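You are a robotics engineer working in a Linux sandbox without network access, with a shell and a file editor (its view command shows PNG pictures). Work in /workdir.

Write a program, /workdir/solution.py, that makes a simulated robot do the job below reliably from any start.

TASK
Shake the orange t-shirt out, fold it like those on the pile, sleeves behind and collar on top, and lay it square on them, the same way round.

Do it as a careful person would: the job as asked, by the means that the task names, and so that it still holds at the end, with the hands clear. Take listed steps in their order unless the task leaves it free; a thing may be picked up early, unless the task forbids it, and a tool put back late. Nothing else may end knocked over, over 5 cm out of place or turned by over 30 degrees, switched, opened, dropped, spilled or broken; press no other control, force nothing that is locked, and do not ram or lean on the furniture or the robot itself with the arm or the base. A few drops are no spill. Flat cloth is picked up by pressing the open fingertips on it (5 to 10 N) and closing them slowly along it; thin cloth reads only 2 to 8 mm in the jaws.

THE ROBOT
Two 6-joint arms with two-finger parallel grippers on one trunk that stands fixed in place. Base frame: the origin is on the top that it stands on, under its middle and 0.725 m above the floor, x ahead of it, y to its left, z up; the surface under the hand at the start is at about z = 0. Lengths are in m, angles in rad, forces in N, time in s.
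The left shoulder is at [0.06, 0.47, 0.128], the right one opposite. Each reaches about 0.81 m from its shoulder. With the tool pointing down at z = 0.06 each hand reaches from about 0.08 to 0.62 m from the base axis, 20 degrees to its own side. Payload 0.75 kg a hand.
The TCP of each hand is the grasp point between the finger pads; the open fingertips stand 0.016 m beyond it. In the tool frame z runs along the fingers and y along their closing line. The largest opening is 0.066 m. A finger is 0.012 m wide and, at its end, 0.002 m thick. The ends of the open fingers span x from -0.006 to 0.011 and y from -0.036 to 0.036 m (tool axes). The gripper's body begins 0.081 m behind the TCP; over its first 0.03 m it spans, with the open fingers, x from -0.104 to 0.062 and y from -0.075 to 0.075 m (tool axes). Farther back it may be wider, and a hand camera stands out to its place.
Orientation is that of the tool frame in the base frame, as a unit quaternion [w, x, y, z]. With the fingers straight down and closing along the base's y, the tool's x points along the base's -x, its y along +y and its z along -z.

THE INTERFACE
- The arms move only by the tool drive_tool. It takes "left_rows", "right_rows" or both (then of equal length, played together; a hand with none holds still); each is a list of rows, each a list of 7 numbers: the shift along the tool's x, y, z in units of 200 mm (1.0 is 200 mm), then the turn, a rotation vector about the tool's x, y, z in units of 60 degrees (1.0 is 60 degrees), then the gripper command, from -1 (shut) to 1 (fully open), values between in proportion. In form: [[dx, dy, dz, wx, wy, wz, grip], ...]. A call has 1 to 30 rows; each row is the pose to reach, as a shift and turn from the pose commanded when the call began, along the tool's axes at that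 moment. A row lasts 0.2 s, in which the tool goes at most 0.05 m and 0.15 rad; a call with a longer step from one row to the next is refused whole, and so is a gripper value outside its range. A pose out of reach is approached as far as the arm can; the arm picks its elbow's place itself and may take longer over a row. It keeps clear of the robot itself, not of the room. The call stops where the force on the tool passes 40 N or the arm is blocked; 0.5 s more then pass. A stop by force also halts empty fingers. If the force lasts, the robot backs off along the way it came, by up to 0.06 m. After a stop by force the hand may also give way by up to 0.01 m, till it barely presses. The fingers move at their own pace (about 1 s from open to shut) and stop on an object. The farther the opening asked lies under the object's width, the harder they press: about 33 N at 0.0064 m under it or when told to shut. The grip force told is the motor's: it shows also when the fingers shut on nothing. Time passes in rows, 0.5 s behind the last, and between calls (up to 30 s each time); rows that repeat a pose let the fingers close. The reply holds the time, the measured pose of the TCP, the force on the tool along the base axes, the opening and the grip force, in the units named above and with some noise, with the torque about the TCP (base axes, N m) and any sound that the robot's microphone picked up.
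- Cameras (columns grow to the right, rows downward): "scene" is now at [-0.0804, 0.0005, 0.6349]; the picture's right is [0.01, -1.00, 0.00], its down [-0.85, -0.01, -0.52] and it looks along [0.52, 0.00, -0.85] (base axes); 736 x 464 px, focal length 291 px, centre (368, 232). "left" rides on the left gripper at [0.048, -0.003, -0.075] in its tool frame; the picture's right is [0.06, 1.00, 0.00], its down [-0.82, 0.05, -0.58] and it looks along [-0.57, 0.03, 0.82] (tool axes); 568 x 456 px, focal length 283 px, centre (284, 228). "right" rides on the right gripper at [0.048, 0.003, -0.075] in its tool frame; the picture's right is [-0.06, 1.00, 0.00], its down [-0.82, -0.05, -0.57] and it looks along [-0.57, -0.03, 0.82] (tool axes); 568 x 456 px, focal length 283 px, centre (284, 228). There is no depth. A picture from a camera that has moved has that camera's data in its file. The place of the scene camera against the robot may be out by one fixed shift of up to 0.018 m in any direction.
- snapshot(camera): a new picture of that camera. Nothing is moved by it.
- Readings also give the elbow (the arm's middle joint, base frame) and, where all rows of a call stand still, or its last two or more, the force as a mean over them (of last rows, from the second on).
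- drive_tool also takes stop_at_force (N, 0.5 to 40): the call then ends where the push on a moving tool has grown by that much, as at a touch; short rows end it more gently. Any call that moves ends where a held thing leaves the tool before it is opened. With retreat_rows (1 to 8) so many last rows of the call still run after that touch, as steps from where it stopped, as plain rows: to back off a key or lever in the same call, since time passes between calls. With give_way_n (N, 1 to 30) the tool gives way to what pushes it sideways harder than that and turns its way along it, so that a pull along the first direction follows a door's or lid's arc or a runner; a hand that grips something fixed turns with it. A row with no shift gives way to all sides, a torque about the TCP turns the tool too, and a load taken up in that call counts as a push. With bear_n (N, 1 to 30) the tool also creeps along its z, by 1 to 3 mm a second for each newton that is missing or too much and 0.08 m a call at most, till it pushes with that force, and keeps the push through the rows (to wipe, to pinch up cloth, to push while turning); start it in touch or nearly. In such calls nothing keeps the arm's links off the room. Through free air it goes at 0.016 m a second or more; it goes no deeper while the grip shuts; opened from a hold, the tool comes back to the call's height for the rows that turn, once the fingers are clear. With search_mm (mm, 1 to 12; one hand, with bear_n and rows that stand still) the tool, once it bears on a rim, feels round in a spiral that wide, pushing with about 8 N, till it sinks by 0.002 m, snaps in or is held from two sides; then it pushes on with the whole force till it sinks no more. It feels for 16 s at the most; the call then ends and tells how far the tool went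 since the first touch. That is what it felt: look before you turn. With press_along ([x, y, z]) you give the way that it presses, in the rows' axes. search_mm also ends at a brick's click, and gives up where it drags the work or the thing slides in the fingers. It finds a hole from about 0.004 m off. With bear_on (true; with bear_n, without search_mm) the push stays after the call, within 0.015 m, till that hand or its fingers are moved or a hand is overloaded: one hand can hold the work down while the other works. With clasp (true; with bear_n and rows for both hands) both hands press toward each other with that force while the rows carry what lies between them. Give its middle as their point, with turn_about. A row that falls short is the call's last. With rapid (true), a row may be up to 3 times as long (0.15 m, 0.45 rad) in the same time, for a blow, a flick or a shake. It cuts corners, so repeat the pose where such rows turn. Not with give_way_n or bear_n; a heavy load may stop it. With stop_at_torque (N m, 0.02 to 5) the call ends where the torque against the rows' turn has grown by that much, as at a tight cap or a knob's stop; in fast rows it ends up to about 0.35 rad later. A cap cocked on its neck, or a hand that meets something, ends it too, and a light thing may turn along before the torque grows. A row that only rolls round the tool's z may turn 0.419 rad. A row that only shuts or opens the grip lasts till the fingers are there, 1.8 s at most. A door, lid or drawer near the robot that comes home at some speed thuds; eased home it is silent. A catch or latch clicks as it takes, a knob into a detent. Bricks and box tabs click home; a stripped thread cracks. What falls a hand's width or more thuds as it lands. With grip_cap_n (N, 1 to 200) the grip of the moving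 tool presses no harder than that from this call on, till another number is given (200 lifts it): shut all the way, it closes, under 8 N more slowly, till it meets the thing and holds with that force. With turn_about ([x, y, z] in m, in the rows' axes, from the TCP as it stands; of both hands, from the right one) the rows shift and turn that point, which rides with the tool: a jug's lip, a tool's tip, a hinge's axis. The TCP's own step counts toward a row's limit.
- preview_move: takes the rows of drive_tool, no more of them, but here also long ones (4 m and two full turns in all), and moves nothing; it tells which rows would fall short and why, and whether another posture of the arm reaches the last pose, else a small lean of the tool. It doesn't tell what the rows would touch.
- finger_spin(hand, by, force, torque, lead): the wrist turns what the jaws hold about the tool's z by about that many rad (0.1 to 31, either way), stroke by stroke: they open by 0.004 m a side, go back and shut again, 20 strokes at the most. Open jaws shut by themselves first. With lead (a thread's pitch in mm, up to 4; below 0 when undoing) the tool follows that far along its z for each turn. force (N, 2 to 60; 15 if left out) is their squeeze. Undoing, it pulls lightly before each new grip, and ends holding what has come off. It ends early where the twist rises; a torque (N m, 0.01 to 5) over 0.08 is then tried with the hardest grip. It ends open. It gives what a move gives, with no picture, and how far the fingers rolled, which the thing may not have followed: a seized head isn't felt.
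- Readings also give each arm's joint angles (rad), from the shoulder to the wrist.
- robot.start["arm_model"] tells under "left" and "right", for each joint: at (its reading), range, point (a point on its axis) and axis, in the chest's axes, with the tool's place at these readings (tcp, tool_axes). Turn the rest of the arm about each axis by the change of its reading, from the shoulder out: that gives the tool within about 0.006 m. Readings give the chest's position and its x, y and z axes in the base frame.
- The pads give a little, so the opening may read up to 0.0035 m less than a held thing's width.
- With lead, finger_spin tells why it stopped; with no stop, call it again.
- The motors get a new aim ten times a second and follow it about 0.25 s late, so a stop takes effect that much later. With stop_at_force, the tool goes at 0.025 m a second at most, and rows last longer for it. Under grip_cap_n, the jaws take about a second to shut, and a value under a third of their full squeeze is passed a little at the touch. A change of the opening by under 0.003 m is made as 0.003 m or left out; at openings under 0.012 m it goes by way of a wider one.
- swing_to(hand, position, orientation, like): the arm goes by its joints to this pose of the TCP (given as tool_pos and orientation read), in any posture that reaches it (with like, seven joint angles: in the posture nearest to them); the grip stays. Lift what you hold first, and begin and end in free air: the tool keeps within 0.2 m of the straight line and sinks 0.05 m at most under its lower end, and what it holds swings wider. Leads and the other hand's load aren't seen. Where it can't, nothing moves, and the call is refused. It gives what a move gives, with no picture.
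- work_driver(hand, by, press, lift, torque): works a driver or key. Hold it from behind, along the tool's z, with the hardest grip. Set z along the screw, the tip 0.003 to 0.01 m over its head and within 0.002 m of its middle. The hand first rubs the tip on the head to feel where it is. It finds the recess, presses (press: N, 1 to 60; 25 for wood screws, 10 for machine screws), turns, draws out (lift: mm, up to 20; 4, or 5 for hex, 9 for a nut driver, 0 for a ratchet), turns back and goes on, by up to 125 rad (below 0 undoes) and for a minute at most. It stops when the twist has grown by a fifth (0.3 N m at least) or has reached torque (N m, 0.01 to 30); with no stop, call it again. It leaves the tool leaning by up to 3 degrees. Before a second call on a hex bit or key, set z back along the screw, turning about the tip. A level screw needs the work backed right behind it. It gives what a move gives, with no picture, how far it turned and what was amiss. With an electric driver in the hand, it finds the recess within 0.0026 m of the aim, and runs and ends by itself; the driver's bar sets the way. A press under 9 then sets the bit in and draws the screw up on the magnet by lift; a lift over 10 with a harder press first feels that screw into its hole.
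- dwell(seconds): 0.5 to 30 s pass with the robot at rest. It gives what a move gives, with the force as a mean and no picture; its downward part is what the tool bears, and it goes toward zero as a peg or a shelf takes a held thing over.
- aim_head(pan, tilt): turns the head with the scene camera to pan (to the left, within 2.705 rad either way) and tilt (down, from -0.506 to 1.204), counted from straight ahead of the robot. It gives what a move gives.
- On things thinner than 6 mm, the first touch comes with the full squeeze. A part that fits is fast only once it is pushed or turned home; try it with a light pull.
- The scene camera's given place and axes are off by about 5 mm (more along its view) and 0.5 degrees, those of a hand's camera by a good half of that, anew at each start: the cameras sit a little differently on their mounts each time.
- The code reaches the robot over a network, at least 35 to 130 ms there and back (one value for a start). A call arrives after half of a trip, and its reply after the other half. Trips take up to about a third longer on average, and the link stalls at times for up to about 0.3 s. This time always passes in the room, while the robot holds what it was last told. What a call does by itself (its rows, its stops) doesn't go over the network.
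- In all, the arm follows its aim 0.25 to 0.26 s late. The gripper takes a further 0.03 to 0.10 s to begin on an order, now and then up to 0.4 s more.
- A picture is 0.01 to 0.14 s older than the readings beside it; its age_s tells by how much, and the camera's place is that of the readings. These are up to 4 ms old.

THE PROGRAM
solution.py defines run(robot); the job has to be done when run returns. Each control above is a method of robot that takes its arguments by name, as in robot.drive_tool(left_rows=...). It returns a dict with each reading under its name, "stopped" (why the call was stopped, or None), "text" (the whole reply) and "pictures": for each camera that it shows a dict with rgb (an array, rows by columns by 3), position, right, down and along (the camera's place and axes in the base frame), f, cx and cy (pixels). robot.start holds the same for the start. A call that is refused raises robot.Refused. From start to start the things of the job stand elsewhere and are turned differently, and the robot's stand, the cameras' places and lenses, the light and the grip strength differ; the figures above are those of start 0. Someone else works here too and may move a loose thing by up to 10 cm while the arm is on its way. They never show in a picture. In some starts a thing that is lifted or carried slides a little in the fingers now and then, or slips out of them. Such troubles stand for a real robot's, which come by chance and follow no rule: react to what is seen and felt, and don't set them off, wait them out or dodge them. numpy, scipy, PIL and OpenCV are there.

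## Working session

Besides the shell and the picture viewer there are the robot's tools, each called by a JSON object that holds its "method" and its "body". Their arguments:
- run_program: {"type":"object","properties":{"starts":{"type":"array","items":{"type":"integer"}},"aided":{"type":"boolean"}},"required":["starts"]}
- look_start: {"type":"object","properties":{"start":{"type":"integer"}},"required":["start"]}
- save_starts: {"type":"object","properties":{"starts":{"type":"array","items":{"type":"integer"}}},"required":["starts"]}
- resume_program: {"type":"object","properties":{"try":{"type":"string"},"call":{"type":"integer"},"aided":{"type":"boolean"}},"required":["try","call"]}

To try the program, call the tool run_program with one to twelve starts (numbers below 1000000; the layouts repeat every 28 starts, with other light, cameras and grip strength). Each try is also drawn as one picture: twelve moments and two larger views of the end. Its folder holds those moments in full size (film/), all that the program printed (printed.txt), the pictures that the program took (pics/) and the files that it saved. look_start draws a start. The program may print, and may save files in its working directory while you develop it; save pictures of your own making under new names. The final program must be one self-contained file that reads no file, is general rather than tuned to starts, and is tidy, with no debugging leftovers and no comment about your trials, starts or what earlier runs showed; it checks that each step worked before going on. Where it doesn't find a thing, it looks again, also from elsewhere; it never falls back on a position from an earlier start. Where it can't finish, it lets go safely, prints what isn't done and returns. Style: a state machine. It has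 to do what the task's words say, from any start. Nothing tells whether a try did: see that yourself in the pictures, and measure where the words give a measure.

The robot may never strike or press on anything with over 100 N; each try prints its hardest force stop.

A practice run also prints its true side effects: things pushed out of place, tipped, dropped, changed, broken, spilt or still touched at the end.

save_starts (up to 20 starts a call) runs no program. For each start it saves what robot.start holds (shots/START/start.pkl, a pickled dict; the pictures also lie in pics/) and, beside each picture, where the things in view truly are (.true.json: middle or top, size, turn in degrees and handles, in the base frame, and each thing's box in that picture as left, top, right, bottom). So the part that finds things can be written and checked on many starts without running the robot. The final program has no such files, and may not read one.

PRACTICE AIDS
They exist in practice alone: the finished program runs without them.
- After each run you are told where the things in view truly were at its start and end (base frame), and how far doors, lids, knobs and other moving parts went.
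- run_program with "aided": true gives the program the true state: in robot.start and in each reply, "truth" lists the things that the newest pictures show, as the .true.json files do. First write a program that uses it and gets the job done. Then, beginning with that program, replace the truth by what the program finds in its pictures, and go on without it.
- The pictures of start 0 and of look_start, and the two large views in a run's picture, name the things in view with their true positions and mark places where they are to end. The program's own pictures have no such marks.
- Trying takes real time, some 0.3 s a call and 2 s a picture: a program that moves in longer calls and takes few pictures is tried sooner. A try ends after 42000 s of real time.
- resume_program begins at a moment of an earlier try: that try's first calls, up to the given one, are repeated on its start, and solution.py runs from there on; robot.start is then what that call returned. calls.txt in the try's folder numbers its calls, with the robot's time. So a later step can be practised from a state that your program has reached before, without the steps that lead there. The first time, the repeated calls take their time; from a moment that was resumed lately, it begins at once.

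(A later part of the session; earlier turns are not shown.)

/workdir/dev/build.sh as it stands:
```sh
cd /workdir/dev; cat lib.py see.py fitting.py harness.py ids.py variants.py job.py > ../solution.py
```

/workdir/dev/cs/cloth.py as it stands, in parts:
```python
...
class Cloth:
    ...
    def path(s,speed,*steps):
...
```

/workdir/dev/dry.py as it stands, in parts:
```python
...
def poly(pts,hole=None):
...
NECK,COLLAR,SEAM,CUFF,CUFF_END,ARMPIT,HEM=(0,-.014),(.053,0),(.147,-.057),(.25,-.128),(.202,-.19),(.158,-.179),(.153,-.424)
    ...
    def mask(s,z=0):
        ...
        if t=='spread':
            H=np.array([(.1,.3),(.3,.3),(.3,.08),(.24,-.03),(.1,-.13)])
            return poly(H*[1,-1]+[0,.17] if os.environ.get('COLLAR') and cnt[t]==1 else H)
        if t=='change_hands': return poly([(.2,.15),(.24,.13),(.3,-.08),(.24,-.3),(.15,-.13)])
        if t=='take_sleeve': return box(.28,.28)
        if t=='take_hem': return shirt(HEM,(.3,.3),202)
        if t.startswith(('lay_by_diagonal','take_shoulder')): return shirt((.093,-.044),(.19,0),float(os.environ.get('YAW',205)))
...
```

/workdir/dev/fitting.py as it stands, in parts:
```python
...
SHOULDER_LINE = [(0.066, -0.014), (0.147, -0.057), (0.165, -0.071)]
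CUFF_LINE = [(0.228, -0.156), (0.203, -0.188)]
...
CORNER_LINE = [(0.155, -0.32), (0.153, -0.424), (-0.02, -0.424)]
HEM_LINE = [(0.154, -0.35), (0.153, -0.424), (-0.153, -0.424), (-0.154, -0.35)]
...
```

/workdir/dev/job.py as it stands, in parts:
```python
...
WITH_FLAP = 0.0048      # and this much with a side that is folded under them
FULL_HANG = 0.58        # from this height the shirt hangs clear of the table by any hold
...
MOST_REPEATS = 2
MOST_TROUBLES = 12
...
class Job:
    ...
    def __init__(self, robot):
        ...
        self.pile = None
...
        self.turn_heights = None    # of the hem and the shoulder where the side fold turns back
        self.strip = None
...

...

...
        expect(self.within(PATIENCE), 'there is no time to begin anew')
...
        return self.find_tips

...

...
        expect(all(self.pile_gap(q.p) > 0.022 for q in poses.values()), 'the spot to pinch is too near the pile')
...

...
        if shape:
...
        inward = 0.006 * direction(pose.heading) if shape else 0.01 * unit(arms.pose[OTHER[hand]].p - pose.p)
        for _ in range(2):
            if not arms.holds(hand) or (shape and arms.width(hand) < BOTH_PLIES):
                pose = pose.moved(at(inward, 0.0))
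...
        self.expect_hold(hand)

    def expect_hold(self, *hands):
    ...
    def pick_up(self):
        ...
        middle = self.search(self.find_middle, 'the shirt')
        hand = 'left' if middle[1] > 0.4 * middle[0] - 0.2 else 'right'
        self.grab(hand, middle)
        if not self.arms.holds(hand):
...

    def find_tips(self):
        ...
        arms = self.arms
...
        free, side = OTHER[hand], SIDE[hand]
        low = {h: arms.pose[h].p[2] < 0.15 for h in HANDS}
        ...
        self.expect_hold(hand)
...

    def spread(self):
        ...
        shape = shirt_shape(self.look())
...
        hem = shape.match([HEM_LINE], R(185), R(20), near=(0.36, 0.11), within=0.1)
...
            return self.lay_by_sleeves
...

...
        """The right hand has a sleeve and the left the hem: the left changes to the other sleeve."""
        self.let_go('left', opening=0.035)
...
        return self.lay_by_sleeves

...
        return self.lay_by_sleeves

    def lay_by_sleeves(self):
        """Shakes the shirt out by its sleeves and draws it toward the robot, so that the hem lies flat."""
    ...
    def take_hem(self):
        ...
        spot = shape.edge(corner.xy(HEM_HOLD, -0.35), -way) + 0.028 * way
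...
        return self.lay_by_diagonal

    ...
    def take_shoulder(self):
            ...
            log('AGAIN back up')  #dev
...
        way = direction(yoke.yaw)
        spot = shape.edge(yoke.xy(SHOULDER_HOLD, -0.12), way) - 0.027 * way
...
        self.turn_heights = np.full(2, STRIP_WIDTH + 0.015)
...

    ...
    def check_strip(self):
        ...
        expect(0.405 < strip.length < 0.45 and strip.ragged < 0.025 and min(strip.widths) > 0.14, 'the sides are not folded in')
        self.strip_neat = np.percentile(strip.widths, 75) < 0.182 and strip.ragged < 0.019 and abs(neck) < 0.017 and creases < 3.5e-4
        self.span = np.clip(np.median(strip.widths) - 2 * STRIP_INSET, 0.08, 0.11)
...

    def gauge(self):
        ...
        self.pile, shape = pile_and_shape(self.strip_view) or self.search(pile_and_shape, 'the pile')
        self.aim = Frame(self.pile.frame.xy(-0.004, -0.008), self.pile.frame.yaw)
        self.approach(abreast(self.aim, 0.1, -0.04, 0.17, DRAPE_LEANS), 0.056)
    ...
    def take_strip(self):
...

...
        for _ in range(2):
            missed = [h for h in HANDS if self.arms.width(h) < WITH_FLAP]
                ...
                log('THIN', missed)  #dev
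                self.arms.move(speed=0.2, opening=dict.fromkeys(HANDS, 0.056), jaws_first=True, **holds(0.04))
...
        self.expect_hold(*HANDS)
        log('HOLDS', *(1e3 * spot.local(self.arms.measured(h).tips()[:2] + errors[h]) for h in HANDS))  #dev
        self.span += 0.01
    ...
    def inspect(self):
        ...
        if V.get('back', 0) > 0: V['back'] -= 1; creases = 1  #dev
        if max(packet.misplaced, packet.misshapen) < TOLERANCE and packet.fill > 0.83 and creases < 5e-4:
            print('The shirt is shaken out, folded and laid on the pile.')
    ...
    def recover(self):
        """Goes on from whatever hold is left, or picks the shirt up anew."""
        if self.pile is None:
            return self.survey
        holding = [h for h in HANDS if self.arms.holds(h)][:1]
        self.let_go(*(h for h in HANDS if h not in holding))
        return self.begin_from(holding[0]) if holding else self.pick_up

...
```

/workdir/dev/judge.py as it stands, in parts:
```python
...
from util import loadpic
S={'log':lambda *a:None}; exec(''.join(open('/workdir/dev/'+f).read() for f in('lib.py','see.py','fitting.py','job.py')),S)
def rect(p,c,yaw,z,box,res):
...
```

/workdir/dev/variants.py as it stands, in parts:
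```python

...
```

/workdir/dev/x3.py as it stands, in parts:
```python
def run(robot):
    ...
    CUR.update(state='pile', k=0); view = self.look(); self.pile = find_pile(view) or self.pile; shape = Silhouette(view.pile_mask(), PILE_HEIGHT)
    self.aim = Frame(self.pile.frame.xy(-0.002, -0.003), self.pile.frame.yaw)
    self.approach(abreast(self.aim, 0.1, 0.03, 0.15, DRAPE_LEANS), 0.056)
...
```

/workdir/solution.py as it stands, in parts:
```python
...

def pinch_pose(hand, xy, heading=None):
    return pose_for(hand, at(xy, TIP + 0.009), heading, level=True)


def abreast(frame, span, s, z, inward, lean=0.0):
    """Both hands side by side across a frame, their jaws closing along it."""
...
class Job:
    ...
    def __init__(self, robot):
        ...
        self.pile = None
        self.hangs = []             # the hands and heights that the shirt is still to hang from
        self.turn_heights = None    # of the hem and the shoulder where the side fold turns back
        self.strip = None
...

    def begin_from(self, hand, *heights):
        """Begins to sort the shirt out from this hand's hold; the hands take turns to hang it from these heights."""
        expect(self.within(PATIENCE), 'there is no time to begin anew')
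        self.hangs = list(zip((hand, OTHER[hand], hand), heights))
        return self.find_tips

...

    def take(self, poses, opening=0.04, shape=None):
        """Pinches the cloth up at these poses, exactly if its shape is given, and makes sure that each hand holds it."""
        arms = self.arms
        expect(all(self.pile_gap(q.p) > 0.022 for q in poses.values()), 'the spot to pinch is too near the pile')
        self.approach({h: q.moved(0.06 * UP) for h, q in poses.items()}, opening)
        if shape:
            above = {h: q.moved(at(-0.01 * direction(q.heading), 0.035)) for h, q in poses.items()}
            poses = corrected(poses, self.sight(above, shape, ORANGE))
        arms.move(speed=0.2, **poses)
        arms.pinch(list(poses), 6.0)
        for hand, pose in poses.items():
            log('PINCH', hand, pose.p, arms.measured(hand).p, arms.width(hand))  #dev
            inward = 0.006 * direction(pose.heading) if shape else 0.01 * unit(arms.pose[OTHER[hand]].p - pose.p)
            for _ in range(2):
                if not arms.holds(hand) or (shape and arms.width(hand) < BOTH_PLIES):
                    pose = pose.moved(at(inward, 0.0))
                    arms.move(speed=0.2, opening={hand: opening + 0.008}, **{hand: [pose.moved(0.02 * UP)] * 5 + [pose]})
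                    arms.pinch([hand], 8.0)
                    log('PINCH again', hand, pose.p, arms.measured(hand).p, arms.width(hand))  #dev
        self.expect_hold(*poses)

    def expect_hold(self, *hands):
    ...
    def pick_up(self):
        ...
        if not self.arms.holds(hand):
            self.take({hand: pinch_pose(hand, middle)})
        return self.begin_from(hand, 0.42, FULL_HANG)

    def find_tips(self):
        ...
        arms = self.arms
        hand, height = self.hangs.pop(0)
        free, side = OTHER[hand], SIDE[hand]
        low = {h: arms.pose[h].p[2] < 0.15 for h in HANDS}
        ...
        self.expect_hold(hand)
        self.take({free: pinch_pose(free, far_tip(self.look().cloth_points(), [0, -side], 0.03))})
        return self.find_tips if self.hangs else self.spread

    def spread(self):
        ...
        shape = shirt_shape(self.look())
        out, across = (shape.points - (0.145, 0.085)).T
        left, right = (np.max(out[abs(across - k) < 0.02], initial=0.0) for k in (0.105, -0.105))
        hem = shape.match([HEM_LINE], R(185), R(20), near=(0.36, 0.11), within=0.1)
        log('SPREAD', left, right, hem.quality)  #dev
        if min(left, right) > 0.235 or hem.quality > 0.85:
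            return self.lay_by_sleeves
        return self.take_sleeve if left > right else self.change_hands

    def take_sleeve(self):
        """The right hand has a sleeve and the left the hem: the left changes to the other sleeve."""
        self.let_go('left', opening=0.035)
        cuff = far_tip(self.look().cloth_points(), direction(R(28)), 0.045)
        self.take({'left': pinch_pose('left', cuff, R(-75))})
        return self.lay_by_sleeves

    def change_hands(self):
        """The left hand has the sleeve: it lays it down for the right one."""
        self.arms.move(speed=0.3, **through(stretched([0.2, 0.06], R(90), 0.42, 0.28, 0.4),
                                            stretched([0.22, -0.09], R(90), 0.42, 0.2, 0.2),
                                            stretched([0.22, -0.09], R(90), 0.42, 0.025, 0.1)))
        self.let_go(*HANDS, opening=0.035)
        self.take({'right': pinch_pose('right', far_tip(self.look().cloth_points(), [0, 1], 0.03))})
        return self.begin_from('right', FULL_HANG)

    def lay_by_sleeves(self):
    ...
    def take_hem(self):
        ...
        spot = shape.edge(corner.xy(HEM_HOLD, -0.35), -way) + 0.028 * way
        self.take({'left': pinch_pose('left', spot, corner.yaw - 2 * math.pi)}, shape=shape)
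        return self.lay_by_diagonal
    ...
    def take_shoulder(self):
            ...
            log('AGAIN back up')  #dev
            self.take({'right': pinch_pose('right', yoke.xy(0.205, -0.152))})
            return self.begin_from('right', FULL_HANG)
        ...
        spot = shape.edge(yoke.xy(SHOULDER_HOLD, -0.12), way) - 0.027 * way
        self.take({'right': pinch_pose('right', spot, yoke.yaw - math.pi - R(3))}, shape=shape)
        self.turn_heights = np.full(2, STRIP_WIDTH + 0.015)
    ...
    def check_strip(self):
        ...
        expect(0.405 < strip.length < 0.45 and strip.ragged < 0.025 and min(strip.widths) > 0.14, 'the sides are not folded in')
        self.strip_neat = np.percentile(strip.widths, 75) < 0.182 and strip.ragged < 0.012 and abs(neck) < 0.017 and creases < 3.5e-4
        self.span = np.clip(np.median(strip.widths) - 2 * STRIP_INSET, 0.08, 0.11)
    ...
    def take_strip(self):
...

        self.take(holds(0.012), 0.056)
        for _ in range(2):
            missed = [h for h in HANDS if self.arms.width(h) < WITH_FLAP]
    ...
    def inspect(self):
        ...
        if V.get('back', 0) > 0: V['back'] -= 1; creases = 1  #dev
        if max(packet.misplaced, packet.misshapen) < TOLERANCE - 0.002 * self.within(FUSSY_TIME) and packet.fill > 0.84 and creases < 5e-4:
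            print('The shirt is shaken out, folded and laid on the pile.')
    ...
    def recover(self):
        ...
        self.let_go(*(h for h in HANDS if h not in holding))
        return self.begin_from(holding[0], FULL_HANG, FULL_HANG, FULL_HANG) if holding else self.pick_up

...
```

```bash
cd /workdir/dev; cp /tmp/f2.py fitting.py; python3 - <<'E'
def edit(path,*reps):
    s=open(path).read()
    for a,b in reps:
        assert s.count(a)==1,(s.count(a),a)
        s=s.replace(a,b)
    open(path,'w').write(s)
edit('fitting.py',
("CUFF_LINE = [(0.228, -0.156), (0.203, -0.188)]\n","CUFF_LINE = [(0.228, -0.156), (0.203, -0.188)]\nSLEEVE_LINE = [(0.066, -0.014), (0.147, -0.057), (0.25, -0.128), (0.21, -0.18)]\n"))
edit('job.py',
("FULL_HANG = 0.58        # from this height the shirt hangs clear of the table by any hold\n",
 "FULL_HANG = 0.58        # from this height the shirt hangs clear of the table by any hold\n"
 "TIP_TO_TIP = 0.545      # and it hangs this long when the hold is on a tip\n"),
("        self.hangs = []             # the hands and heights that the shirt is still to hang from\n",
 "        self.holder = None          # the hand that the shirt is to hang from\n"
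 "        self.hang_height = None\n"),
('''    def begin_from(self, hand, *heights):
        """Begins to sort the shirt out from this hand's hold; the hands take turns to hang it from these heights."""
        expect(self.within(PATIENCE), 'there is no time to begin anew')
        self.hangs = list(zip((hand, OTHER[hand], hand), heights))
''','''    def begin_from(self, hand, height=FULL_HANG):
        """Begins to sort the shirt out from this hand's hold."""
        expect(self.within(PATIENCE), 'there is no time to begin anew')
        self.holder, self.hang_height = hand, height
'''),
("return self.begin_from(hand, 0.42, FULL_HANG)","return self.begin_from(hand, 0.42)"),
("        hand, height = self.hangs.pop(0)\n","        hand, height = self.holder, self.hang_height\n"),
("        return self.find_tips if self.hangs else self.spread\n",
 "        self.holder, self.hang_height = free, FULL_HANG\n"
 "        return self.spread if length > TIP_TO_TIP or self.repeats > MOST_REPEATS else self.find_tips\n"),
('''        out, across = (shape.points - (0.145, 0.085)).T
        left, right = (np.max(out[abs(across - k) < 0.02], initial=0.0) for k in (0.105, -0.105))
        hem = shape.match([HEM_LINE], R(185), R(20), near=(0.36, 0.11), within=0.1)
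        log('SPREAD', left, right, hem.quality)  #dev
        if min(left, right) > 0.235 or hem.quality > 0.85:
            return self.lay_by_sleeves
        return self.take_sleeve if left > right else self.change_hands

    def take_sleeve(self):
''','''        breadth = np.sum(abs(shape.points[:, 0] - 0.375) < 0.01) * MAP_STEP ** 2 / 0.02
        hem = shape.match([HEM_LINE], R(185), R(20), near=(0.36, 0.11), within=0.1)
        to_right = shape.match([SLEEVE_LINE], R(45), R(32), near=(0.32, 0.08), within=0.13)
        to_left = shape.match([np.array(SLEEVE_LINE)[::-1] * (-1, 1)], R(-45), R(32), near=(0.32, 0.14), within=0.13)
        log('SPREAD', breadth, hem.quality, to_left.quality, to_right.quality)  #dev
        if breadth > 0.3 or hem.quality > 0.87:
            return self.lay_by_sleeves
        return self.take_right_sleeve if to_right.quality > max(0.85, to_left.quality) else self.take_left_sleeve

    def take_left_sleeve(self):
'''),
('''    def change_hands(self):
        """The left hand has the sleeve: it lays it down for the right one."""
        self.arms.move(speed=0.3, **through(stretched([0.2, 0.06], R(90), 0.42, 0.28, 0.4),
                                            stretched([0.22, -0.09], R(90), 0.42, 0.2, 0.2),
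                                            stretched([0.22, -0.09], R(90), 0.42, 0.025, 0.1)))
        self.let_go(*HANDS, opening=0.035)
        self.take({'right': pinch_pose('right', far_tip(self.look().cloth_points(), [0, 1], 0.03))})
        return self.begin_from('right', FULL_HANG)
''','''    def take_right_sleeve(self):
        """The left hand has a sleeve and the right the hem: the left draws the other sleeve clear of the pile for it."""
        self.let_go('right', opening=0.035)
        self.arms.move(speed=0.3, left=self.arms.raised('left', 0.2, (0.02, 0.02)))
        self.expect_hold('left')
        cuff = far_tip(self.look().cloth_points(), direction(R(-10)), 0.045)
        self.take({'right': pinch_pose('right', cuff, R(105))})
        return self.lay_by_sleeves
'''),
("            return self.begin_from('right', FULL_HANG)\n","            return self.begin_from('right')\n"),
("return self.begin_from(holding[0], FULL_HANG, FULL_HANG, FULL_HANG) if holding","return self.begin_from(holding[0]) if holding"),
('''    def take(self, poses, opening=0.04, shape=None):
        """Pinches the cloth up at these poses, exactly if its shape is given, and makes sure that each hand holds it."""
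        arms = self.arms
        expect(all(self.pile_gap(q.p) > 0.022 for q in poses.values()), 'the spot to pinch is too near the pile')
        self.approach({h: q.moved(0.06 * UP) for h, q in poses.items()}, opening)
        if shape:
            above = {h: q.moved(at(-0.01 * direction(q.heading), 0.035)) for h, q in poses.items()}
            poses = corrected(poses, self.sight(above, shape, ORANGE))
        arms.move(speed=0.2, **poses)
        arms.pinch(list(poses), 6.0)
        for hand, pose in poses.items():
            log('PINCH', hand, pose.p, arms.measured(hand).p, arms.width(hand))  #dev
            inward = 0.006 * direction(pose.heading) if shape else 0.01 * unit(arms.pose[OTHER[hand]].p - pose.p)
            for _ in range(2):
                if not arms.holds(hand) or (shape and arms.width(hand) < BOTH_PLIES):
                    pose = pose.moved(at(inward, 0.0))
                    arms.move(speed=0.2, opening={hand: opening + 0.008}, **{hand: [pose.moved(0.02 * UP)] * 5 + [pose]})
                    arms.pinch([hand], 8.0)
                    log('PINCH again', hand, pose.p, arms.measured(hand).p, arms.width(hand))  #dev
        self.expect_hold(*poses)
''','''    def pinch_at(self, poses, force=6.0):
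        expect(all(self.pile_gap(q.p) > 0.022 for q in poses.values()), 'the spot to pinch is too near the pile')
        self.arms.move(speed=0.2, **poses)
        self.arms.pinch(list(poses), force)
        for hand, pose in poses.items(): log('PINCH', hand, pose.p, self.arms.measured(hand).p, self.arms.width(hand))  #dev

    def take(self, hand, xy, heading=None, shape=None):
        """Pinches the cloth up at a spot, exactly if its shape is given, and makes sure that the hand holds it."""
        arms, pose = self.arms, pose_for(hand, at(xy, TIP + 0.009), heading, level=True)
        self.approach({hand: pose.moved(0.06 * UP)}, 0.04)
        if shape:
            above = pose.moved(at(-0.01 * direction(pose.heading), 0.035))
            pose = corrected({hand: pose}, self.sight({hand: above}, shape, ORANGE))[hand]
        self.pinch_at({hand: pose})
        inward = 0.006 * direction(pose.heading) if shape else 0.01 * unit(arms.pose[OTHER[hand]].p - pose.p)
        for _ in range(2):
            if not arms.holds(hand) or (shape and arms.width(hand) < BOTH_PLIES):
                pose = pose.moved(at(inward, 0.0))
                arms.move(speed=0.2, opening={hand: 0.048}, **{hand: [pose.moved(0.02 * UP)] * 5})
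                self.pinch_at({hand: pose}, 8.0)
        self.expect_hold(hand)
'''),
('''def pinch_pose(hand, xy, heading=None):
    return pose_for(hand, at(xy, TIP + 0.009), heading, level=True)


''',''),
("self.take({hand: pinch_pose(hand, middle)})","self.take(hand, middle)"),
("self.take({free: pinch_pose(free, far_tip(self.look().cloth_points(), [0, -side], 0.03))})","self.take(free, far_tip(self.look().cloth_points(), [0, -side], 0.03))"),
("""        cuff = far_tip(self.look().cloth_points(), direction(R(28)), 0.045)
        self.take({'left': pinch_pose('left', cuff, R(-75))})""","        self.take('left', far_tip(self.look().cloth_points(), direction(R(28)), 0.045), R(-75))"),
("""        cuff = far_tip(self.look().cloth_points(), direction(R(-10)), 0.045)
        self.take({'right': pinch_pose('right', cuff, R(105))})""","        self.take('right', far_tip(self.look().cloth_points(), direction(R(-10)), 0.045), R(105))"),
("self.take({'left': pinch_pose('left', spot, corner.yaw - 2 * math.pi)}, shape=shape)","self.take('left', spot, corner.yaw - 2 * math.pi, shape)"),
("self.take({'right': pinch_pose('right', yoke.xy(0.205, -0.152))})","self.take('right', yoke.xy(0.205, -0.152))"),
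("self.take({'right': pinch_pose('right', spot, yoke.yaw - math.pi - R(3))}, shape=shape)","self.take('right', spot, yoke.yaw - math.pi - R(3), shape)"),
("""        self.take(holds(0.012), 0.056)
        for _ in range(2):""","""        self.arms.move(speed=0.3, **holds(0.07))
        self.pinch_at(holds(0.012))
        for _ in range(2):"""),
("""                self.arms.move(speed=0.2, opening=dict.fromkeys(HANDS, 0.056), jaws_first=True, **holds(0.04))
                spot = Frame(spot.xy(-0.006 * sum(SIDE[h] for h in missed), 0), spot.yaw)
                self.span += 0.012 * len(missed)
                self.take(holds(0.012), 0.056)
""","""                self.arms.move(speed=0.2, opening=dict.fromkeys(HANDS, 0.056), jaws_first=True, **holds(0.04))
                spot = Frame(spot.xy(-0.005 * sum(SIDE[h] for h in missed), 0), spot.yaw)
                self.span += 0.01 * len(missed)
                self.arms.move(speed=0.2, **holds(0.05))
                self.pinch_at(holds(0.012), 7.0)
        self.expect_hold(*HANDS)
"""),
("strip.ragged < 0.012 and","strip.ragged < 0.019 and"),
("self.pile.frame.xy(-0.002, -0.003)","self.pile.frame.xy(-0.004, -0.008)"),
("< TOLERANCE - 0.002 * self.within(FUSSY_TIME) and packet.fill > 0.84","< TOLERANCE and packet.fill > 0.83"),
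)
E
cat > w4.py <<'E'
"""clearance of the close poses and of the ways out of them"""
from judge import *
globals().update({k:v for k,v in S.items() if not k.startswith('__')})
class A(Arms):
    def __init__(s,p): s.pose=dict(p); s.opening=dict.fromkeys(HANDS,0.0); s.g=[]
    def call(s,rows,**k):
        for i in range(len(next(iter(rows.values())))): s.g.append(clearance({**s.pose,**{h:r[i][0] for h,r in rows.items()}}))
        for h,r in rows.items(): s.pose[h],s.opening[h]=r[-1]
for name,F,s_,z,leans,bow in(('pinch',STRIP,0,.012,PINCH_LEANS,0),('hang',STRIP,0,.29,PINCH_LEANS,0),('ready',Frame(np.array([.48,-.131]),R(46)),-.135,.25,DRAPE_LEANS,0),('down',Frame(np.array([.48,-.131]),R(46)),.088,.058,DRAPE_LEANS,-.2),('down2',Frame(np.array([.48,-.06]),R(46)),.088,.058,DRAPE_LEANS,-.2)):
  for span in(.05,.06,.07,.08,.1):
    P=abreast(F,span,s_,z,leans,bow); out=[]
    for hs in(('right',),('left',),HANDS):
        j=Job.__new__(Job); j.arms=A(P)
        try: j.let_go(*hs); out.append('%.3f'%min(j.arms.g))
        except Trouble: out.append(' STUCK')
    print(name,span,'gap %.3f'%clearance(P),*out)
E
python3 w4.py; grep -A3 -m2 GAPS ../runs/028_start23/log.txt | cut -c1-250
```

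```text
pinch 0.05 gap -0.003  STUCK  STUCK -0.003
pinch 0.06 gap 0.007  STUCK  STUCK 0.007
pinch 0.07 gap 0.017  STUCK  STUCK 0.017
pinch 0.08 gap 0.027  STUCK 0.010 0.027
pinch 0.1 gap 0.044 0.023 0.029 0.044
hang 0.05 gap 0.009 0.009  STUCK 0.009
hang 0.06 gap 0.018 0.015 0.011 0.018
hang 0.07 gap 0.025 0.021 0.019 0.025
hang 0.08 gap 0.033 0.028 0.027 0.033
hang 0.1 gap 0.044 0.043 0.044 0.044
ready 0.05 gap 0.031 0.031 0.026 0.031
ready 0.06 gap 0.041 0.041 0.034 0.041
ready 0.07 gap 0.048 0.048 0.042 0.048
ready 0.08 gap 0.056 0.056 0.051 0.056
ready 0.1 gap 0.071 0.071 0.062 0.071
down 0.05 gap 0.011 0.008  STUCK 0.011
down 0.06 gap 0.018 0.017  STUCK 0.018
down 0.07 gap 0.024 0.024 0.005 0.024
down 0.08 gap 0.031 0.031 0.011 0.031
down 0.1 gap 0.046 0.046 0.026 0.046
down2 0.05 gap 0.023 0.023 0.005 0.023
down2 0.06 gap 0.028 0.028 0.013 0.028
down2 0.07 gap 0.033 0.033 0.019 0.033
down2 0.08 gap 0.040 0.040 0.025 0.040
down2 0.1 gap 0.054 0.054 0.038 0.054
GAPS [-0.003 -0.003 -0.003 -0.003 -0.003  0.006]
TROUBLE no room for the hand
LOOK trouble
  #89 snap scene [[0.337, 0.166, 0.002], [0.286, 0.184, 0.002], [0.202, -0.148, 0.006], [0.133, -0.075, 0.001]] [0.116, -0.163, 0.002] 0.46
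--
GAPS [ 0.008  0.009 -0.012 -0.004  0.052  0.052  0.052  0.052  0.052  0.052]
TROUBLE no room for the hand
LOOK trouble
  #90 snap scene [[0.337, 0.166, 0.002], [0.286, 0.184, 0.002], [0.202, -0.148, 0.006], [0.133, -0.075, 0.001]] [0.116, -0.163, 0.002] 0.46
```

```bash
cd /workdir/dev; cat > ed.py <<'E'
def edit(path,*reps):
    s=open(path).read()
    for a,b in reps:
        assert s.count(a)==1,(s.count(a),a)
        s=s.replace(a,b)
    open(path,'w').write(s)
E
python3 - <<'E'
from ed import edit
edit('job.py',
('''        arms = self.arms
        arms.move(speed=0.4, opening=dict.fromkeys(hands, opening), jaws_first=True,
                  **{h: [arms.raised(h, 0.012, shift), arms.raised(h, 0.1 * (arms.pose[h].p[2] < 0.2), shift), to[h]]
                     for h in hands})
''','''        """Opens these hands and takes them up and away; one that leaves the other close by steps aside as it rises."""
        arms, routes = self.arms, {}
        close = len(hands) == 1 and arms.span() < 0.15
        for hand in hands:
            aside = 0.08 * close * unit((arms.pose[hand].p - arms.pose[OTHER[hand]].p)[:2])
            rise = 0.1 * (arms.pose[hand].p[2] < 0.2)
            routes[hand] = [arms.raised(hand, 0.012, shift + 0.15 * aside), arms.raised(hand, rise, shift + aside), to[hand]]
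        arms.move(speed=0.4, opening=dict.fromkeys(hands, opening), jaws_first=True, **routes)
'''))
edit('dry.py',
("""            H=np.array([(.1,.3),(.3,.3),(.3,.08),(.24,-.03),(.1,-.13)])
            return poly(H*[1,-1]+[0,.17] if os.environ.get('COLLAR') and cnt[t]==1 else H)
        if t=='change_hands': return poly([(.2,.15),(.24,.13),(.3,-.08),(.24,-.3),(.15,-.13)])
        if t=='take_sleeve': return box(.28,.28)
""","""            m=shirt(CUFF,(.43,0),50) if os.environ.get('COLLAR') and cnt[t]==1 else shirt((-.25,-.128),(.3,.28),-30)
            m[:int((.1-MAP_X[0])/MAP_STEP)]=0; return m
        if t=='take_right_sleeve': return box(*eval(os.environ.get('CUFF','.38,.07')))
        if t=='take_left_sleeve': return box(.28,.28)
"""))
E
python3 w4.py; echo 'def variant(s): return {}' > variants.py; sh build.sh; V=1 python3 dry.py 0 | tail -50;  COLLAR=1 V=1 python3 dry.py 1 | sed -n 1,25p
```

```text
pinch 0.05 gap -0.003 -0.003 -0.003 -0.003
pinch 0.06 gap 0.007 0.007 0.007 0.007
pinch 0.07 gap 0.017 0.017 0.008 0.017
pinch 0.08 gap 0.027 0.027 0.006 0.027
pinch 0.1 gap 0.044 0.044 0.005 0.044
hang 0.05 gap 0.009 0.009 0.009 0.009
hang 0.06 gap 0.018 0.018 0.014 0.018
hang 0.07 gap 0.025 0.025 0.012 0.025
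hang 0.08 gap 0.033 0.033 0.010 0.033
hang 0.1 gap 0.044 0.044 0.008 0.044
ready 0.05 gap 0.031 0.031 0.031 0.031
ready 0.06 gap 0.041 0.041 0.041 0.041
ready 0.07 gap 0.048 0.048 0.048 0.048
ready 0.08 gap 0.056 0.056 0.056 0.056
ready 0.1 gap 0.071 0.071 0.071 0.071
down 0.05 gap 0.011 0.011 0.011 0.011
down 0.06 gap 0.018 0.018 0.018 0.018
down 0.07 gap 0.024 0.024 0.024 0.024
down 0.08 gap 0.031 0.031 0.031 0.031
down 0.1 gap 0.046 0.046 0.046 0.046
down2 0.05 gap 0.023 0.023 0.023 0.023
down2 0.06 gap 0.028 0.028 0.028 0.028
down2 0.07 gap 0.033 0.033 0.033 0.033
down2 0.08 gap 0.040 0.040 0.040 0.040
down2 0.1 gap 0.054 0.054 0.054 0.054
===== 0
       survey 0
       pick_up 1
       find_tips 4
       find_tips 15
       spread 27
SPREAD 0.0 0.7066666666666667 1.0 0.7872340425531915
       take_left_sleeve 33
       lay_by_sleeves 41
       take_hem 47
HEM 1.0 201.91171808818555 [0.30045731 0.30101627]
       lay_by_diagonal 54
YOKE 1.0 1.0 204.3747612245273 [-0.00240298 -0.0018465 ]
       take_shoulder 65
YOKE 1.0 1.0 204.3747612245273 [-0.00240298 -0.0018465 ]
SHOULDER 1.0 205.53304637163856 [ 0.18839859 -0.10240882]
       fold_sides 74
  call 61 {'right pitchmax': 0.04} {'left': [0.26, 0.2, 0.38], 'right': [0.08, -0.13, 0.38]}
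HELD [0.161 0.163 0.163 0.162 0.163 0.163 0.164 0.163 0.162] [ 0.00134074 -0.00021481] 0.0 [0.177 0.177]
       check_strip 87
STRIP [ 2.35947938e-01 -9.97890905e-05] 61.999999999999986 [0.163 0.162 0.162 0.162 0.162 0.162 0.162 0.162 0.163] 0.42529848367195733 0.0012058726040221207 neck -0.0003892614104053883 creases 0.0
       gauge 87
       take_strip 92
  call 78 {'hands': 0.023} {'left': [0.19, 0.03, 0.09], 'right': [0.27, -0.01, 0.09]}
  call 79 {'hands': 0.023} {'left': [0.19, 0.03, 0.03], 'right': [0.27, -0.01, 0.03]}
  call 80 {'hands': 0.025} {'left': [0.19, 0.03, 0.02], 'right': [0.27, -0.02, 0.02]}
       drape 100
PACKET [ 0.00387805 -0.0043879   0.00298641 -0.00185567] neck -0.004538187156458125 flaws 0.004387902668060967 0.008265951259686294 fill 0.9392462223984807 0
       inspect 110
PACKET [ 0.00387805 -0.0043879   0.00298641 -0.00185567] neck -0.004538187156458125 flaws 0.004387902668060967 0.008265951259686294 fill 0.9392462223984807 0
The shirt is shaken out, folded and laid on the pile.
       end 110
===== 1
       survey 0
       pick_up 1
  call 4 {'right wall': 0.009} {'left': [0.15, 0.13, 0.13], 'right': [0.2, -0.4, 0.24]}
       find_tips 4
       find_tips 15
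       spread 27
SPREAD 0.19299999999999998 0.7066666666666667 0.7872340425531915 1.0
       take_right_sleeve 33
       lay_by_sleeves 43
       take_hem 49
HEM 1.0 201.91171808818555 [0.30045731 0.30101627]
       lay_by_diagonal 56
YOKE 1.0 1.0 204.3747612245273 [-0.00240298 -0.0018465 ]
       take_shoulder 67
YOKE 1.0 1.0 204.3747612245273 [-0.00240298 -0.0018465 ]
SHOULDER 1.0 205.53304637163856 [ 0.18839859 -0.10240882]
       fold_sides 76
  call 62 {'right pitchmax': 0.04} {'left': [0.26, 0.2, 0.38], 'right': [0.08, -0.13, 0.39]}
HELD [0.161 0.163 0.163 0.162 0.163 0.163 0.164 0.163 0.162] [ 0.00134074 -0.00021481] 0.0 [0.177 0.177]
       check_strip 89
STRIP [ 2.35947938e-01 -9.97890905e-05] 61.999999999999986 [0.163 0.162 0.162 0.162 0.162 0.162 0.162 0.162 0.163] 0.42529848367195733 0.0012058726040221207 neck -0.0003892614104053883 creases 0.0
       gauge 89
       take_strip 94
  call 79 {'hands': 0.023} {'left': [0.19, 0.03, 0.09], 'right': [0.27, -0.01, 0.09]}
```

```bash
cd /workdir/dev; G="dict(reject=1,back=1)" python3 dry.py 0 1 5 2>&1 | grep -v "'hands': 0.02[2-5]}\|pitchmax': 0.04}"; for c in .42,.05 .33,.1 .3,.0; do CUFF=$c COLLAR=1 BACK=1 python3 dry.py 2 2>&1 | grep -v "'hands': 0.02[2-5]}\|pitchmax': 0.04}"; done
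```

```text
===== 0
drape: forced
TROUBLE forced
  call 91 {'right wall': -0.022} {'right': [0.2, -0.4, 0.24]}
inspect: the shirt does not lie smooth and square on the pile; it is taken off again
The shirt is shaken out, folded and laid on the pile.
       end 329
===== 1
  call 4 {'right wall': 0.009} {'left': [0.15, 0.13, 0.13], 'right': [0.2, -0.4, 0.24]}
drape: forced
TROUBLE forced
  call 91 {'right wall': -0.029} {'right': [0.2, -0.4, 0.24]}
inspect: the shirt does not lie smooth and square on the pile; it is taken off again
The shirt is shaken out, folded and laid on the pile.
       end 328
===== 5
  call 4 {'right wall': 0.006} {'left': [0.15, 0.13, 0.13], 'right': [0.2, -0.4, 0.24]}
drape: forced
TROUBLE forced
  call 91 {'right wall': -0.033} {'right': [0.2, -0.4, 0.24]}
inspect: the shirt does not lie smooth and square on the pile; it is taken off again
The shirt is shaken out, folded and laid on the pile.
       end 328
===== 2
  call 34 {'right pile': 0.008} {'left': [0.32, 0.39, 0.43], 'right': [0.4, -0.07, 0.42]}
take_shoulder: the back is on top; the shirt is taken by its other sleeve
The shirt is shaken out, folded and laid on the pile.
       end 183
===== 2
take_shoulder: the back is on top; the shirt is taken by its other sleeve
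The shirt is shaken out, folded and laid on the pile.
       end 183
===== 2
take_shoulder: the back is on top; the shirt is taken by its other sleeve
The shirt is shaken out, folded and laid on the pile.
       end 183
```

```bash
cd /workdir/dev; python3 - <<'E'
from ed import edit
edit('job.py',
('''        """Opens these hands and takes them up and away; one that leaves the other close by steps aside as it rises."""
        arms, routes = self.arms, {}
        close = len(hands) == 1 and arms.span() < 0.15
        for hand in hands:
            aside = 0.08 * close * unit((arms.pose[hand].p - arms.pose[OTHER[hand]].p)[:2])
            rise = 0.1 * (arms.pose[hand].p[2] < 0.2)
            routes[hand] = [arms.raised(hand, 0.012, shift + 0.15 * aside), arms.raised(hand, rise, shift + aside), to[hand]]
        arms.move(speed=0.4, opening=dict.fromkeys(hands, opening), jaws_first=True, **routes)
''','''        arms = self.arms
        arms.move(speed=0.4, opening=dict.fromkeys(hands, opening), jaws_first=True,
                  **{h: [arms.raised(h, 0.012, shift), arms.raised(h, 0.1 * (arms.pose[h].p[2] < 0.2), shift), to[h]]
                     for h in hands})
'''),
('''        """Goes on from whatever hold is left, or picks the shirt up anew."""''','''        """Goes on from whatever hold is left; failing that, lets go with both hands and picks the shirt up anew."""'''),
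("holding = [h for h in HANDS if self.arms.holds(h)][:1]","holding = [h for h in HANDS if self.arms.holds(h) and not self.repeats][:1]"),
("""        hand = 'left' if middle[1] > 0.4 * middle[0] - 0.2 else 'right'
""","""        hand = 'left' if middle[1] > 0.4 * middle[0] - 0.2 else 'right'
        if V.get('mirror', 0) > 0: V['mirror'] -= 1; hand = 'right'  #dev
"""))
E
sh build.sh;  G="dict(reject=1,back=1,mirror=1)" python3 dry.py 0 1 5 2>&1 | grep -v "'hands': 0.02[2-5]}\|pitchmax': 0.04}"; for s in 0 1 2 3 4 5 6 7 8 9 10 11 24 25 26 27; do python3 - <<E
import json
T=json.load(open('/workdir/shots/$s/pics/000_scene.true.json')) if __import__('os').path.exists('/workdir/shots/$s/pics/000_scene.true.json') else None
T=T if isinstance(T,list) else (T or {}).get('things',T)
print($s,[ (t['name'][:10],t.get('middle') or t.get('top')) for t in T if 'shirt' in t['name']][:2] if T else None)
E
done
```

```text
===== 0
drape: forced
TROUBLE forced
inspect: the shirt does not lie smooth and square on the pile; it is taken off again
The shirt is shaken out, folded and laid on the pile.
       end 329
===== 1
drape: forced
TROUBLE forced
inspect: the shirt does not lie smooth and square on the pile; it is taken off again
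The shirt is shaken out, folded and laid on the pile.
       end 328
===== 5
drape: forced
TROUBLE forced
inspect: the shirt does not lie smooth and square on the pile; it is taken off again
The shirt is shaken out, folded and laid on the pile.
       end 328
0 [('orange t-s', None)]
1 [('orange t-s', None)]
2 [('orange t-s', None)]
3 [('orange t-s', None)]
4 [('orange t-s', None)]
5 [('orange t-s', None)]
6 [('orange t-s', None)]
7 [('orange t-s', None)]
8 [('orange t-s', None)]
9 [('orange t-s', None)]
10 [('orange t-s', None)]
11 [('orange t-s', None)]
24 [('orange t-s', None)]
25 [('orange t-s', None)]
26 [('orange t-s', None)]
27 [('orange t-s', None)]
```

```bash
cd /workdir/dev; cat > variants.py <<'E'

def variant(s):
    return {24: dict(mirror=1), 25: dict(mirror=1), 3: dict(mirror=1), 8: dict(mirror=1), 26: dict(mirror=1), 17: dict(back=1), 27: dict(reject=1)}.get(s, {})
E
sh build.sh; for f in lib see fitting job; do cp $f.py ${f}_029.py; done; python3 dry.py 24 | tail -2
```

```text
The shirt is shaken out, folded and laid on the pile.
       end 111
```

{"method": "run_program", "body": {"starts": [24,25,26,27,3,8,12,13,17,19,21,23], "aided": true}}

```text
start 24: the program ran to its end; ended at 437 s after 225 calls; force stops 0; side effects: none; picture: runs/029_start24/film.png
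truly, at the start (base frame, m): orange t-shirt middle [0.124, 0.169, 0.03], its own corners (two of the hem, then the upper outer ends) [[0.155, 0.19, 0.002], [0.195, 0.147, 0.002], [0.177, 0.185, 0.023], [0.104, 0.142, 0.001]], the middle of its top edge [0.155, 0.104, 0.003], 21% lying open
truly, at the end (base frame, m): orange t-shirt middle [0.484, -0.05, 0.054], its own corners (two of the hem, then the upper outer ends) [[0.438, -0.147, 0.046], [0.382, -0.077, 0.047], [0.436, -0.122, 0.052], [0.472, -0.084, 0.056]], the middle of its top edge [0.416, -0.138, 0.053], 27% lying open
lay_by_diagonal: the shoulder does not lie flat; once more
take_shoulder: no shoulder lies flat
lay_by_diagonal: the shoulder does not lie flat; once more
take_shoulder: the back is on top; the shirt is taken by its other sleeve
The shirt is shaken out, folded and laid on the pile.

start 25: the program ran to its end; ended at 308 s after 165 calls; force stops 0; side effects: none; picture: runs/029_start25/film.png
truly, at the start (base frame, m): orange t-shirt middle [0.138, 0.167, 0.03], its own corners (two of the hem, then the upper outer ends) [[0.171, 0.182, 0.002], [0.203, 0.133, 0.002], [0.192, 0.173, 0.023], [0.113, 0.144, 0.001]], the middle of its top edge [0.156, 0.098, 0.003], 21% lying open
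truly, at the end (base frame, m): orange t-shirt middle [0.481, -0.048, 0.055], its own corners (two of the hem, then the upper outer ends) [[0.439, -0.164, 0.049], [0.392, -0.079, 0.05], [0.455, -0.128, 0.051], [0.442, -0.054, 0.048]], the middle of its top edge [0.416, -0.137, 0.046], 27% lying open
take_shoulder: the back is on top; the shirt is taken by its other sleeve
The shirt is shaken out, folded and laid on the pile.

start 26: the program ran to its end; ended at 299 s after 163 calls; force stops 0; side effects: none; picture: runs/029_start26/film.png
truly, at the start (base frame, m): orange t-shirt middle [0.125, 0.132, 0.03], its own corners (two of the hem, then the upper outer ends) [[0.16, 0.141, 0.002], [0.184, 0.087, 0.002], [0.179, 0.129, 0.023], [0.096, 0.114, 0.001]], the middle of its top edge [0.131, 0.061, 0.003], 21% lying open
truly, at the end (base frame, m): orange t-shirt middle [0.49, -0.124, 0.055], its own corners (two of the hem, then the upper outer ends) [[0.462, -0.222, 0.049], [0.379, -0.158, 0.05], [0.462, -0.185, 0.061], [0.459, -0.156, 0.057]], the middle of its top edge [0.422, -0.2, 0.043], 28% lying open; folded teal t-shirt middle [0.48, -0.131, 0.031], turned 136.0 degrees
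take_shoulder: the back is on top; the shirt is taken by its other sleeve
The shirt is shaken out, folded and laid on the pile.

start 27: the program ran to its end; ended at 368 s after 205 calls; force stops 0; side effects: none; picture: runs/029_start27/film.png
truly, at the start (base frame, m): orange t-shirt middle [0.193, 0.195, 0.03], its own corners (two of the hem, then the upper outer ends) [[0.23, 0.198, 0.002], [0.244, 0.141, 0.002], [0.246, 0.182, 0.023], [0.162, 0.181, 0.001]], the middle of its top edge [0.187, 0.123, 0.003], 21% lying open
truly, at the end (base frame, m): orange t-shirt middle [0.484, -0.121, 0.056], its own corners (two of the hem, then the upper outer ends) [[0.445, -0.205, 0.047], [0.374, -0.135, 0.046], [0.443, -0.186, 0.056], [0.436, -0.141, 0.05]], the middle of its top edge [0.403, -0.205, 0.043], 29% lying open; folded teal t-shirt middle [0.48, -0.131, 0.031], turned 136.0 degrees
drape: forced
take_hem: no corner of the hem lies flat
The shirt is shaken out, folded and laid on the pile.

start 3: the program ran to its end; ended at 699 s after 371 calls; force stops 0; side effects: none; picture: runs/029_start3/film.png
truly, at the start (base frame, m): orange t-shirt middle [0.11, 0.153, 0.03], its own corners (two of the hem, then the upper outer ends) [[0.143, 0.17, 0.002], [0.178, 0.123, 0.002], [0.164, 0.162, 0.023], [0.087, 0.129, 0.001]], the middle of its top edge [0.132, 0.085, 0.003], 21% lying open
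truly, at the end (base frame, m): orange t-shirt middle [0.492, -0.129, 0.055], its own corners (two of the hem, then the upper outer ends) [[0.464, -0.203, 0.065], [0.389, -0.157, 0.049], [0.454, -0.183, 0.071], [0.448, -0.162, 0.053]], the middle of its top edge [0.428, -0.216, 0.05], 28% lying open; folded teal t-shirt middle [0.48, -0.131, 0.031], turned 136.0 degrees
take_shoulder: the back is on top; the shirt is taken by its other sleeve
take_shoulder: the back is on top; the shirt is taken by its other sleeve
drape: the shirt does not lie square on the pile; once more
drape: the shirt does not lie neatly on the pile
take_strip: the sides are not folded neatly
fold_sides: the sides are not folded evenly; once more
The shirt is shaken out, folded and laid on the pile.

start 8: the program ran to its end; ended at 524 s after 273 calls; force stops 0; side effects: none; picture: runs/029_start8/film.png
truly, at the start (base frame, m): orange t-shirt middle [0.129, 0.133, 0.03], its own corners (two of the hem, then the upper outer ends) [[0.165, 0.135, 0.002], [0.178, 0.077, 0.002], [0.181, 0.119, 0.023], [0.097, 0.12, 0.001]], the middle of its top edge [0.121, 0.061, 0.003], 21% lying open
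truly, at the end (base frame, m): orange t-shirt middle [0.488, -0.126, 0.057], its own corners (two of the hem, then the upper outer ends) [[0.462, -0.234, 0.046], [0.401, -0.138, 0.055], [0.466, -0.198, 0.058], [0.452, -0.145, 0.061]], the middle of its top edge [0.424, -0.217, 0.043], 27% lying open; folded teal t-shirt middle [0.48, -0.131, 0.031], turned 136.0 degrees
take_shoulder: the back is on top; the shirt is taken by its other sleeve
lay_by_diagonal: the shoulder does not lie flat; once more
take_shoulder: no shoulder lies flat
take_shoulder: the back is on top; the shirt is taken by its other sleeve
The shirt is shaken out, folded and laid on the pile.

start 12: the program ran to its end; ended at 323 s after 179 calls; force stops 0; side effects: none; picture: runs/029_start12/film.png
truly, at the start (base frame, m): orange t-shirt middle [0.237, 0.221, 0.03], its own corners (two of the hem, then the upper outer ends) [[0.272, 0.232, 0.002], [0.297, 0.178, 0.002], [0.292, 0.22, 0.023], [0.209, 0.202, 0.001]], the middle of its top edge [0.245, 0.15, 0.003], 21% lying open
truly, at the end (base frame, m): orange t-shirt middle [0.523, -0.084, 0.056], its own corners (two of the hem, then the upper outer ends) [[0.491, -0.192, 0.046], [0.439, -0.119, 0.051], [0.521, -0.162, 0.066], [0.509, -0.128, 0.048]], the middle of its top edge [0.45, -0.162, 0.043], 27% lying open
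drape: the shirt does not lie neatly on the pile
The shirt is shaken out, folded and laid on the pile.

start 13: the program ran to its end; ended at 172 s after 97 calls; force stops 0; side effects: none; picture: runs/029_start13/film.png
truly, at the start (base frame, m): orange t-shirt middle [0.141, 0.257, 0.03], its own corners (two of the hem, then the upper outer ends) [[0.171, 0.278, 0.002], [0.211, 0.236, 0.002], [0.193, 0.273, 0.023], [0.12, 0.23, 0.001]], the middle of its top edge [0.171, 0.192, 0.003], 21% lying open
truly, at the end (base frame, m): orange t-shirt middle [0.487, -0.054, 0.053], its own corners (two of the hem, then the upper outer ends) [[0.456, -0.176, 0.052], [0.365, -0.088, 0.049], [0.49, -0.123, 0.056], [0.461, -0.092, 0.047]], the middle of its top edge [0.407, -0.121, 0.046], 27% lying open
fold_sides: the sides are not folded evenly; once more
The shirt is shaken out, folded and laid on the pile.

start 17: the program ran to its end; ended at 500 s after 289 calls; force stops 0; side effects: none; picture: runs/029_start17/film.png
truly, at the start (base frame, m): orange t-shirt middle [0.112, 0.13, 0.03], its own corners (two of the hem, then the upper outer ends) [[0.147, 0.142, 0.002], [0.174, 0.09, 0.002], [0.166, 0.131, 0.023], [0.085, 0.109, 0.001]], the middle of its top edge [0.124, 0.059, 0.003], 21% lying open
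truly, at the end (base frame, m): orange t-shirt middle [0.486, -0.128, 0.054], its own corners (two of the hem, then the upper outer ends) [[0.468, -0.243, 0.049], [0.384, -0.174, 0.045], [0.486, -0.195, 0.06], [0.44, -0.152, 0.054]], the middle of its top edge [0.415, -0.201, 0.044], 28% lying open; folded teal t-shirt middle [0.48, -0.131, 0.031], turned 136.0 degrees
drape: the shirt does not lie neatly on the pile
inspect: the shirt does not lie smooth and square on the pile; it is taken off again
lay_by_diagonal: the shoulder does not lie flat; once more
The shirt is shaken out, folded and laid on the pile.

start 19: the program ran to its end; ended at 169 s after 100 calls; force stops 0; side effects: none; picture: runs/029_start19/film.png
truly, at the start (base frame, m): orange t-shirt middle [0.135, 0.257, 0.03], its own corners (two of the hem, then the upper outer ends) [[0.171, 0.264, 0.002], [0.191, 0.209, 0.002], [0.189, 0.251, 0.023], [0.105, 0.241, 0.001]], the middle of its top edge [0.137, 0.185, 0.003], 21% lying open
truly, at the end (base frame, m): orange t-shirt middle [0.477, -0.053, 0.055], its own corners (two of the hem, then the upper outer ends) [[0.426, -0.151, 0.047], [0.383, -0.091, 0.049], [0.457, -0.132, 0.062], [0.437, -0.073, 0.053]], the middle of its top edge [0.399, -0.127, 0.045], 27% lying open
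fold_sides: the sides are not folded evenly; once more
The shirt is shaken out, folded and laid on the pile.

start 21: the program ran to its end; ended at 620 s after 354 calls; force stops 0; side effects: none; picture: runs/029_start21/film.png
truly, at the start (base frame, m): orange t-shirt middle [0.095, 0.247, 0.03], its own corners (two of the hem, then the upper outer ends) [[0.129, 0.259, 0.002], [0.158, 0.208, 0.002], [0.149, 0.249, 0.023], [0.068, 0.226, 0.001]], the middle of its top edge [0.108, 0.176, 0.003], 21% lying open
truly, at the end (base frame, m): orange t-shirt middle [0.484, -0.056, 0.055], its own corners (two of the hem, then the upper outer ends) [[0.461, -0.177, 0.047], [0.351, -0.067, 0.048], [0.492, -0.123, 0.059], [0.444, -0.082, 0.049]], the middle of its top edge [0.407, -0.13, 0.043], 28% lying open
drape: the shirt does not lie neatly on the pile
take_hem: no corner of the hem lies flat
take_hem: no corner of the hem lies flat
drape: the shirt does not lie square on the pile; once more
drape: the shirt does not lie neatly on the pile
The shirt is shaken out, folded and laid on the pile.

start 23: the program ran to its end; ended at 148 s after 91 calls; force stops 0; side effects: none; picture: runs/029_start23/film.png
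truly, at the start (base frame, m): orange t-shirt middle [0.168, 0.089, 0.03], its own corners (two of the hem, then the upper outer ends) [[0.199, 0.108, 0.002], [0.238, 0.064, 0.002], [0.221, 0.102, 0.023], [0.146, 0.062, 0.001]], the middle of its top edge [0.196, 0.022, 0.003], 21% lying open
truly, at the end (base frame, m): orange t-shirt middle [0.489, -0.123, 0.054], its own corners (two of the hem, then the upper outer ends) [[0.462, -0.239, 0.047], [0.383, -0.152, 0.05], [0.465, -0.19, 0.058], [0.449, -0.148, 0.053]], the middle of its top edge [0.41, -0.196, 0.043], 28% lying open; folded teal t-shirt middle [0.48, -0.131, 0.031], turned 136.0 degrees
The shirt is shaken out, folded and laid on the pile.
```

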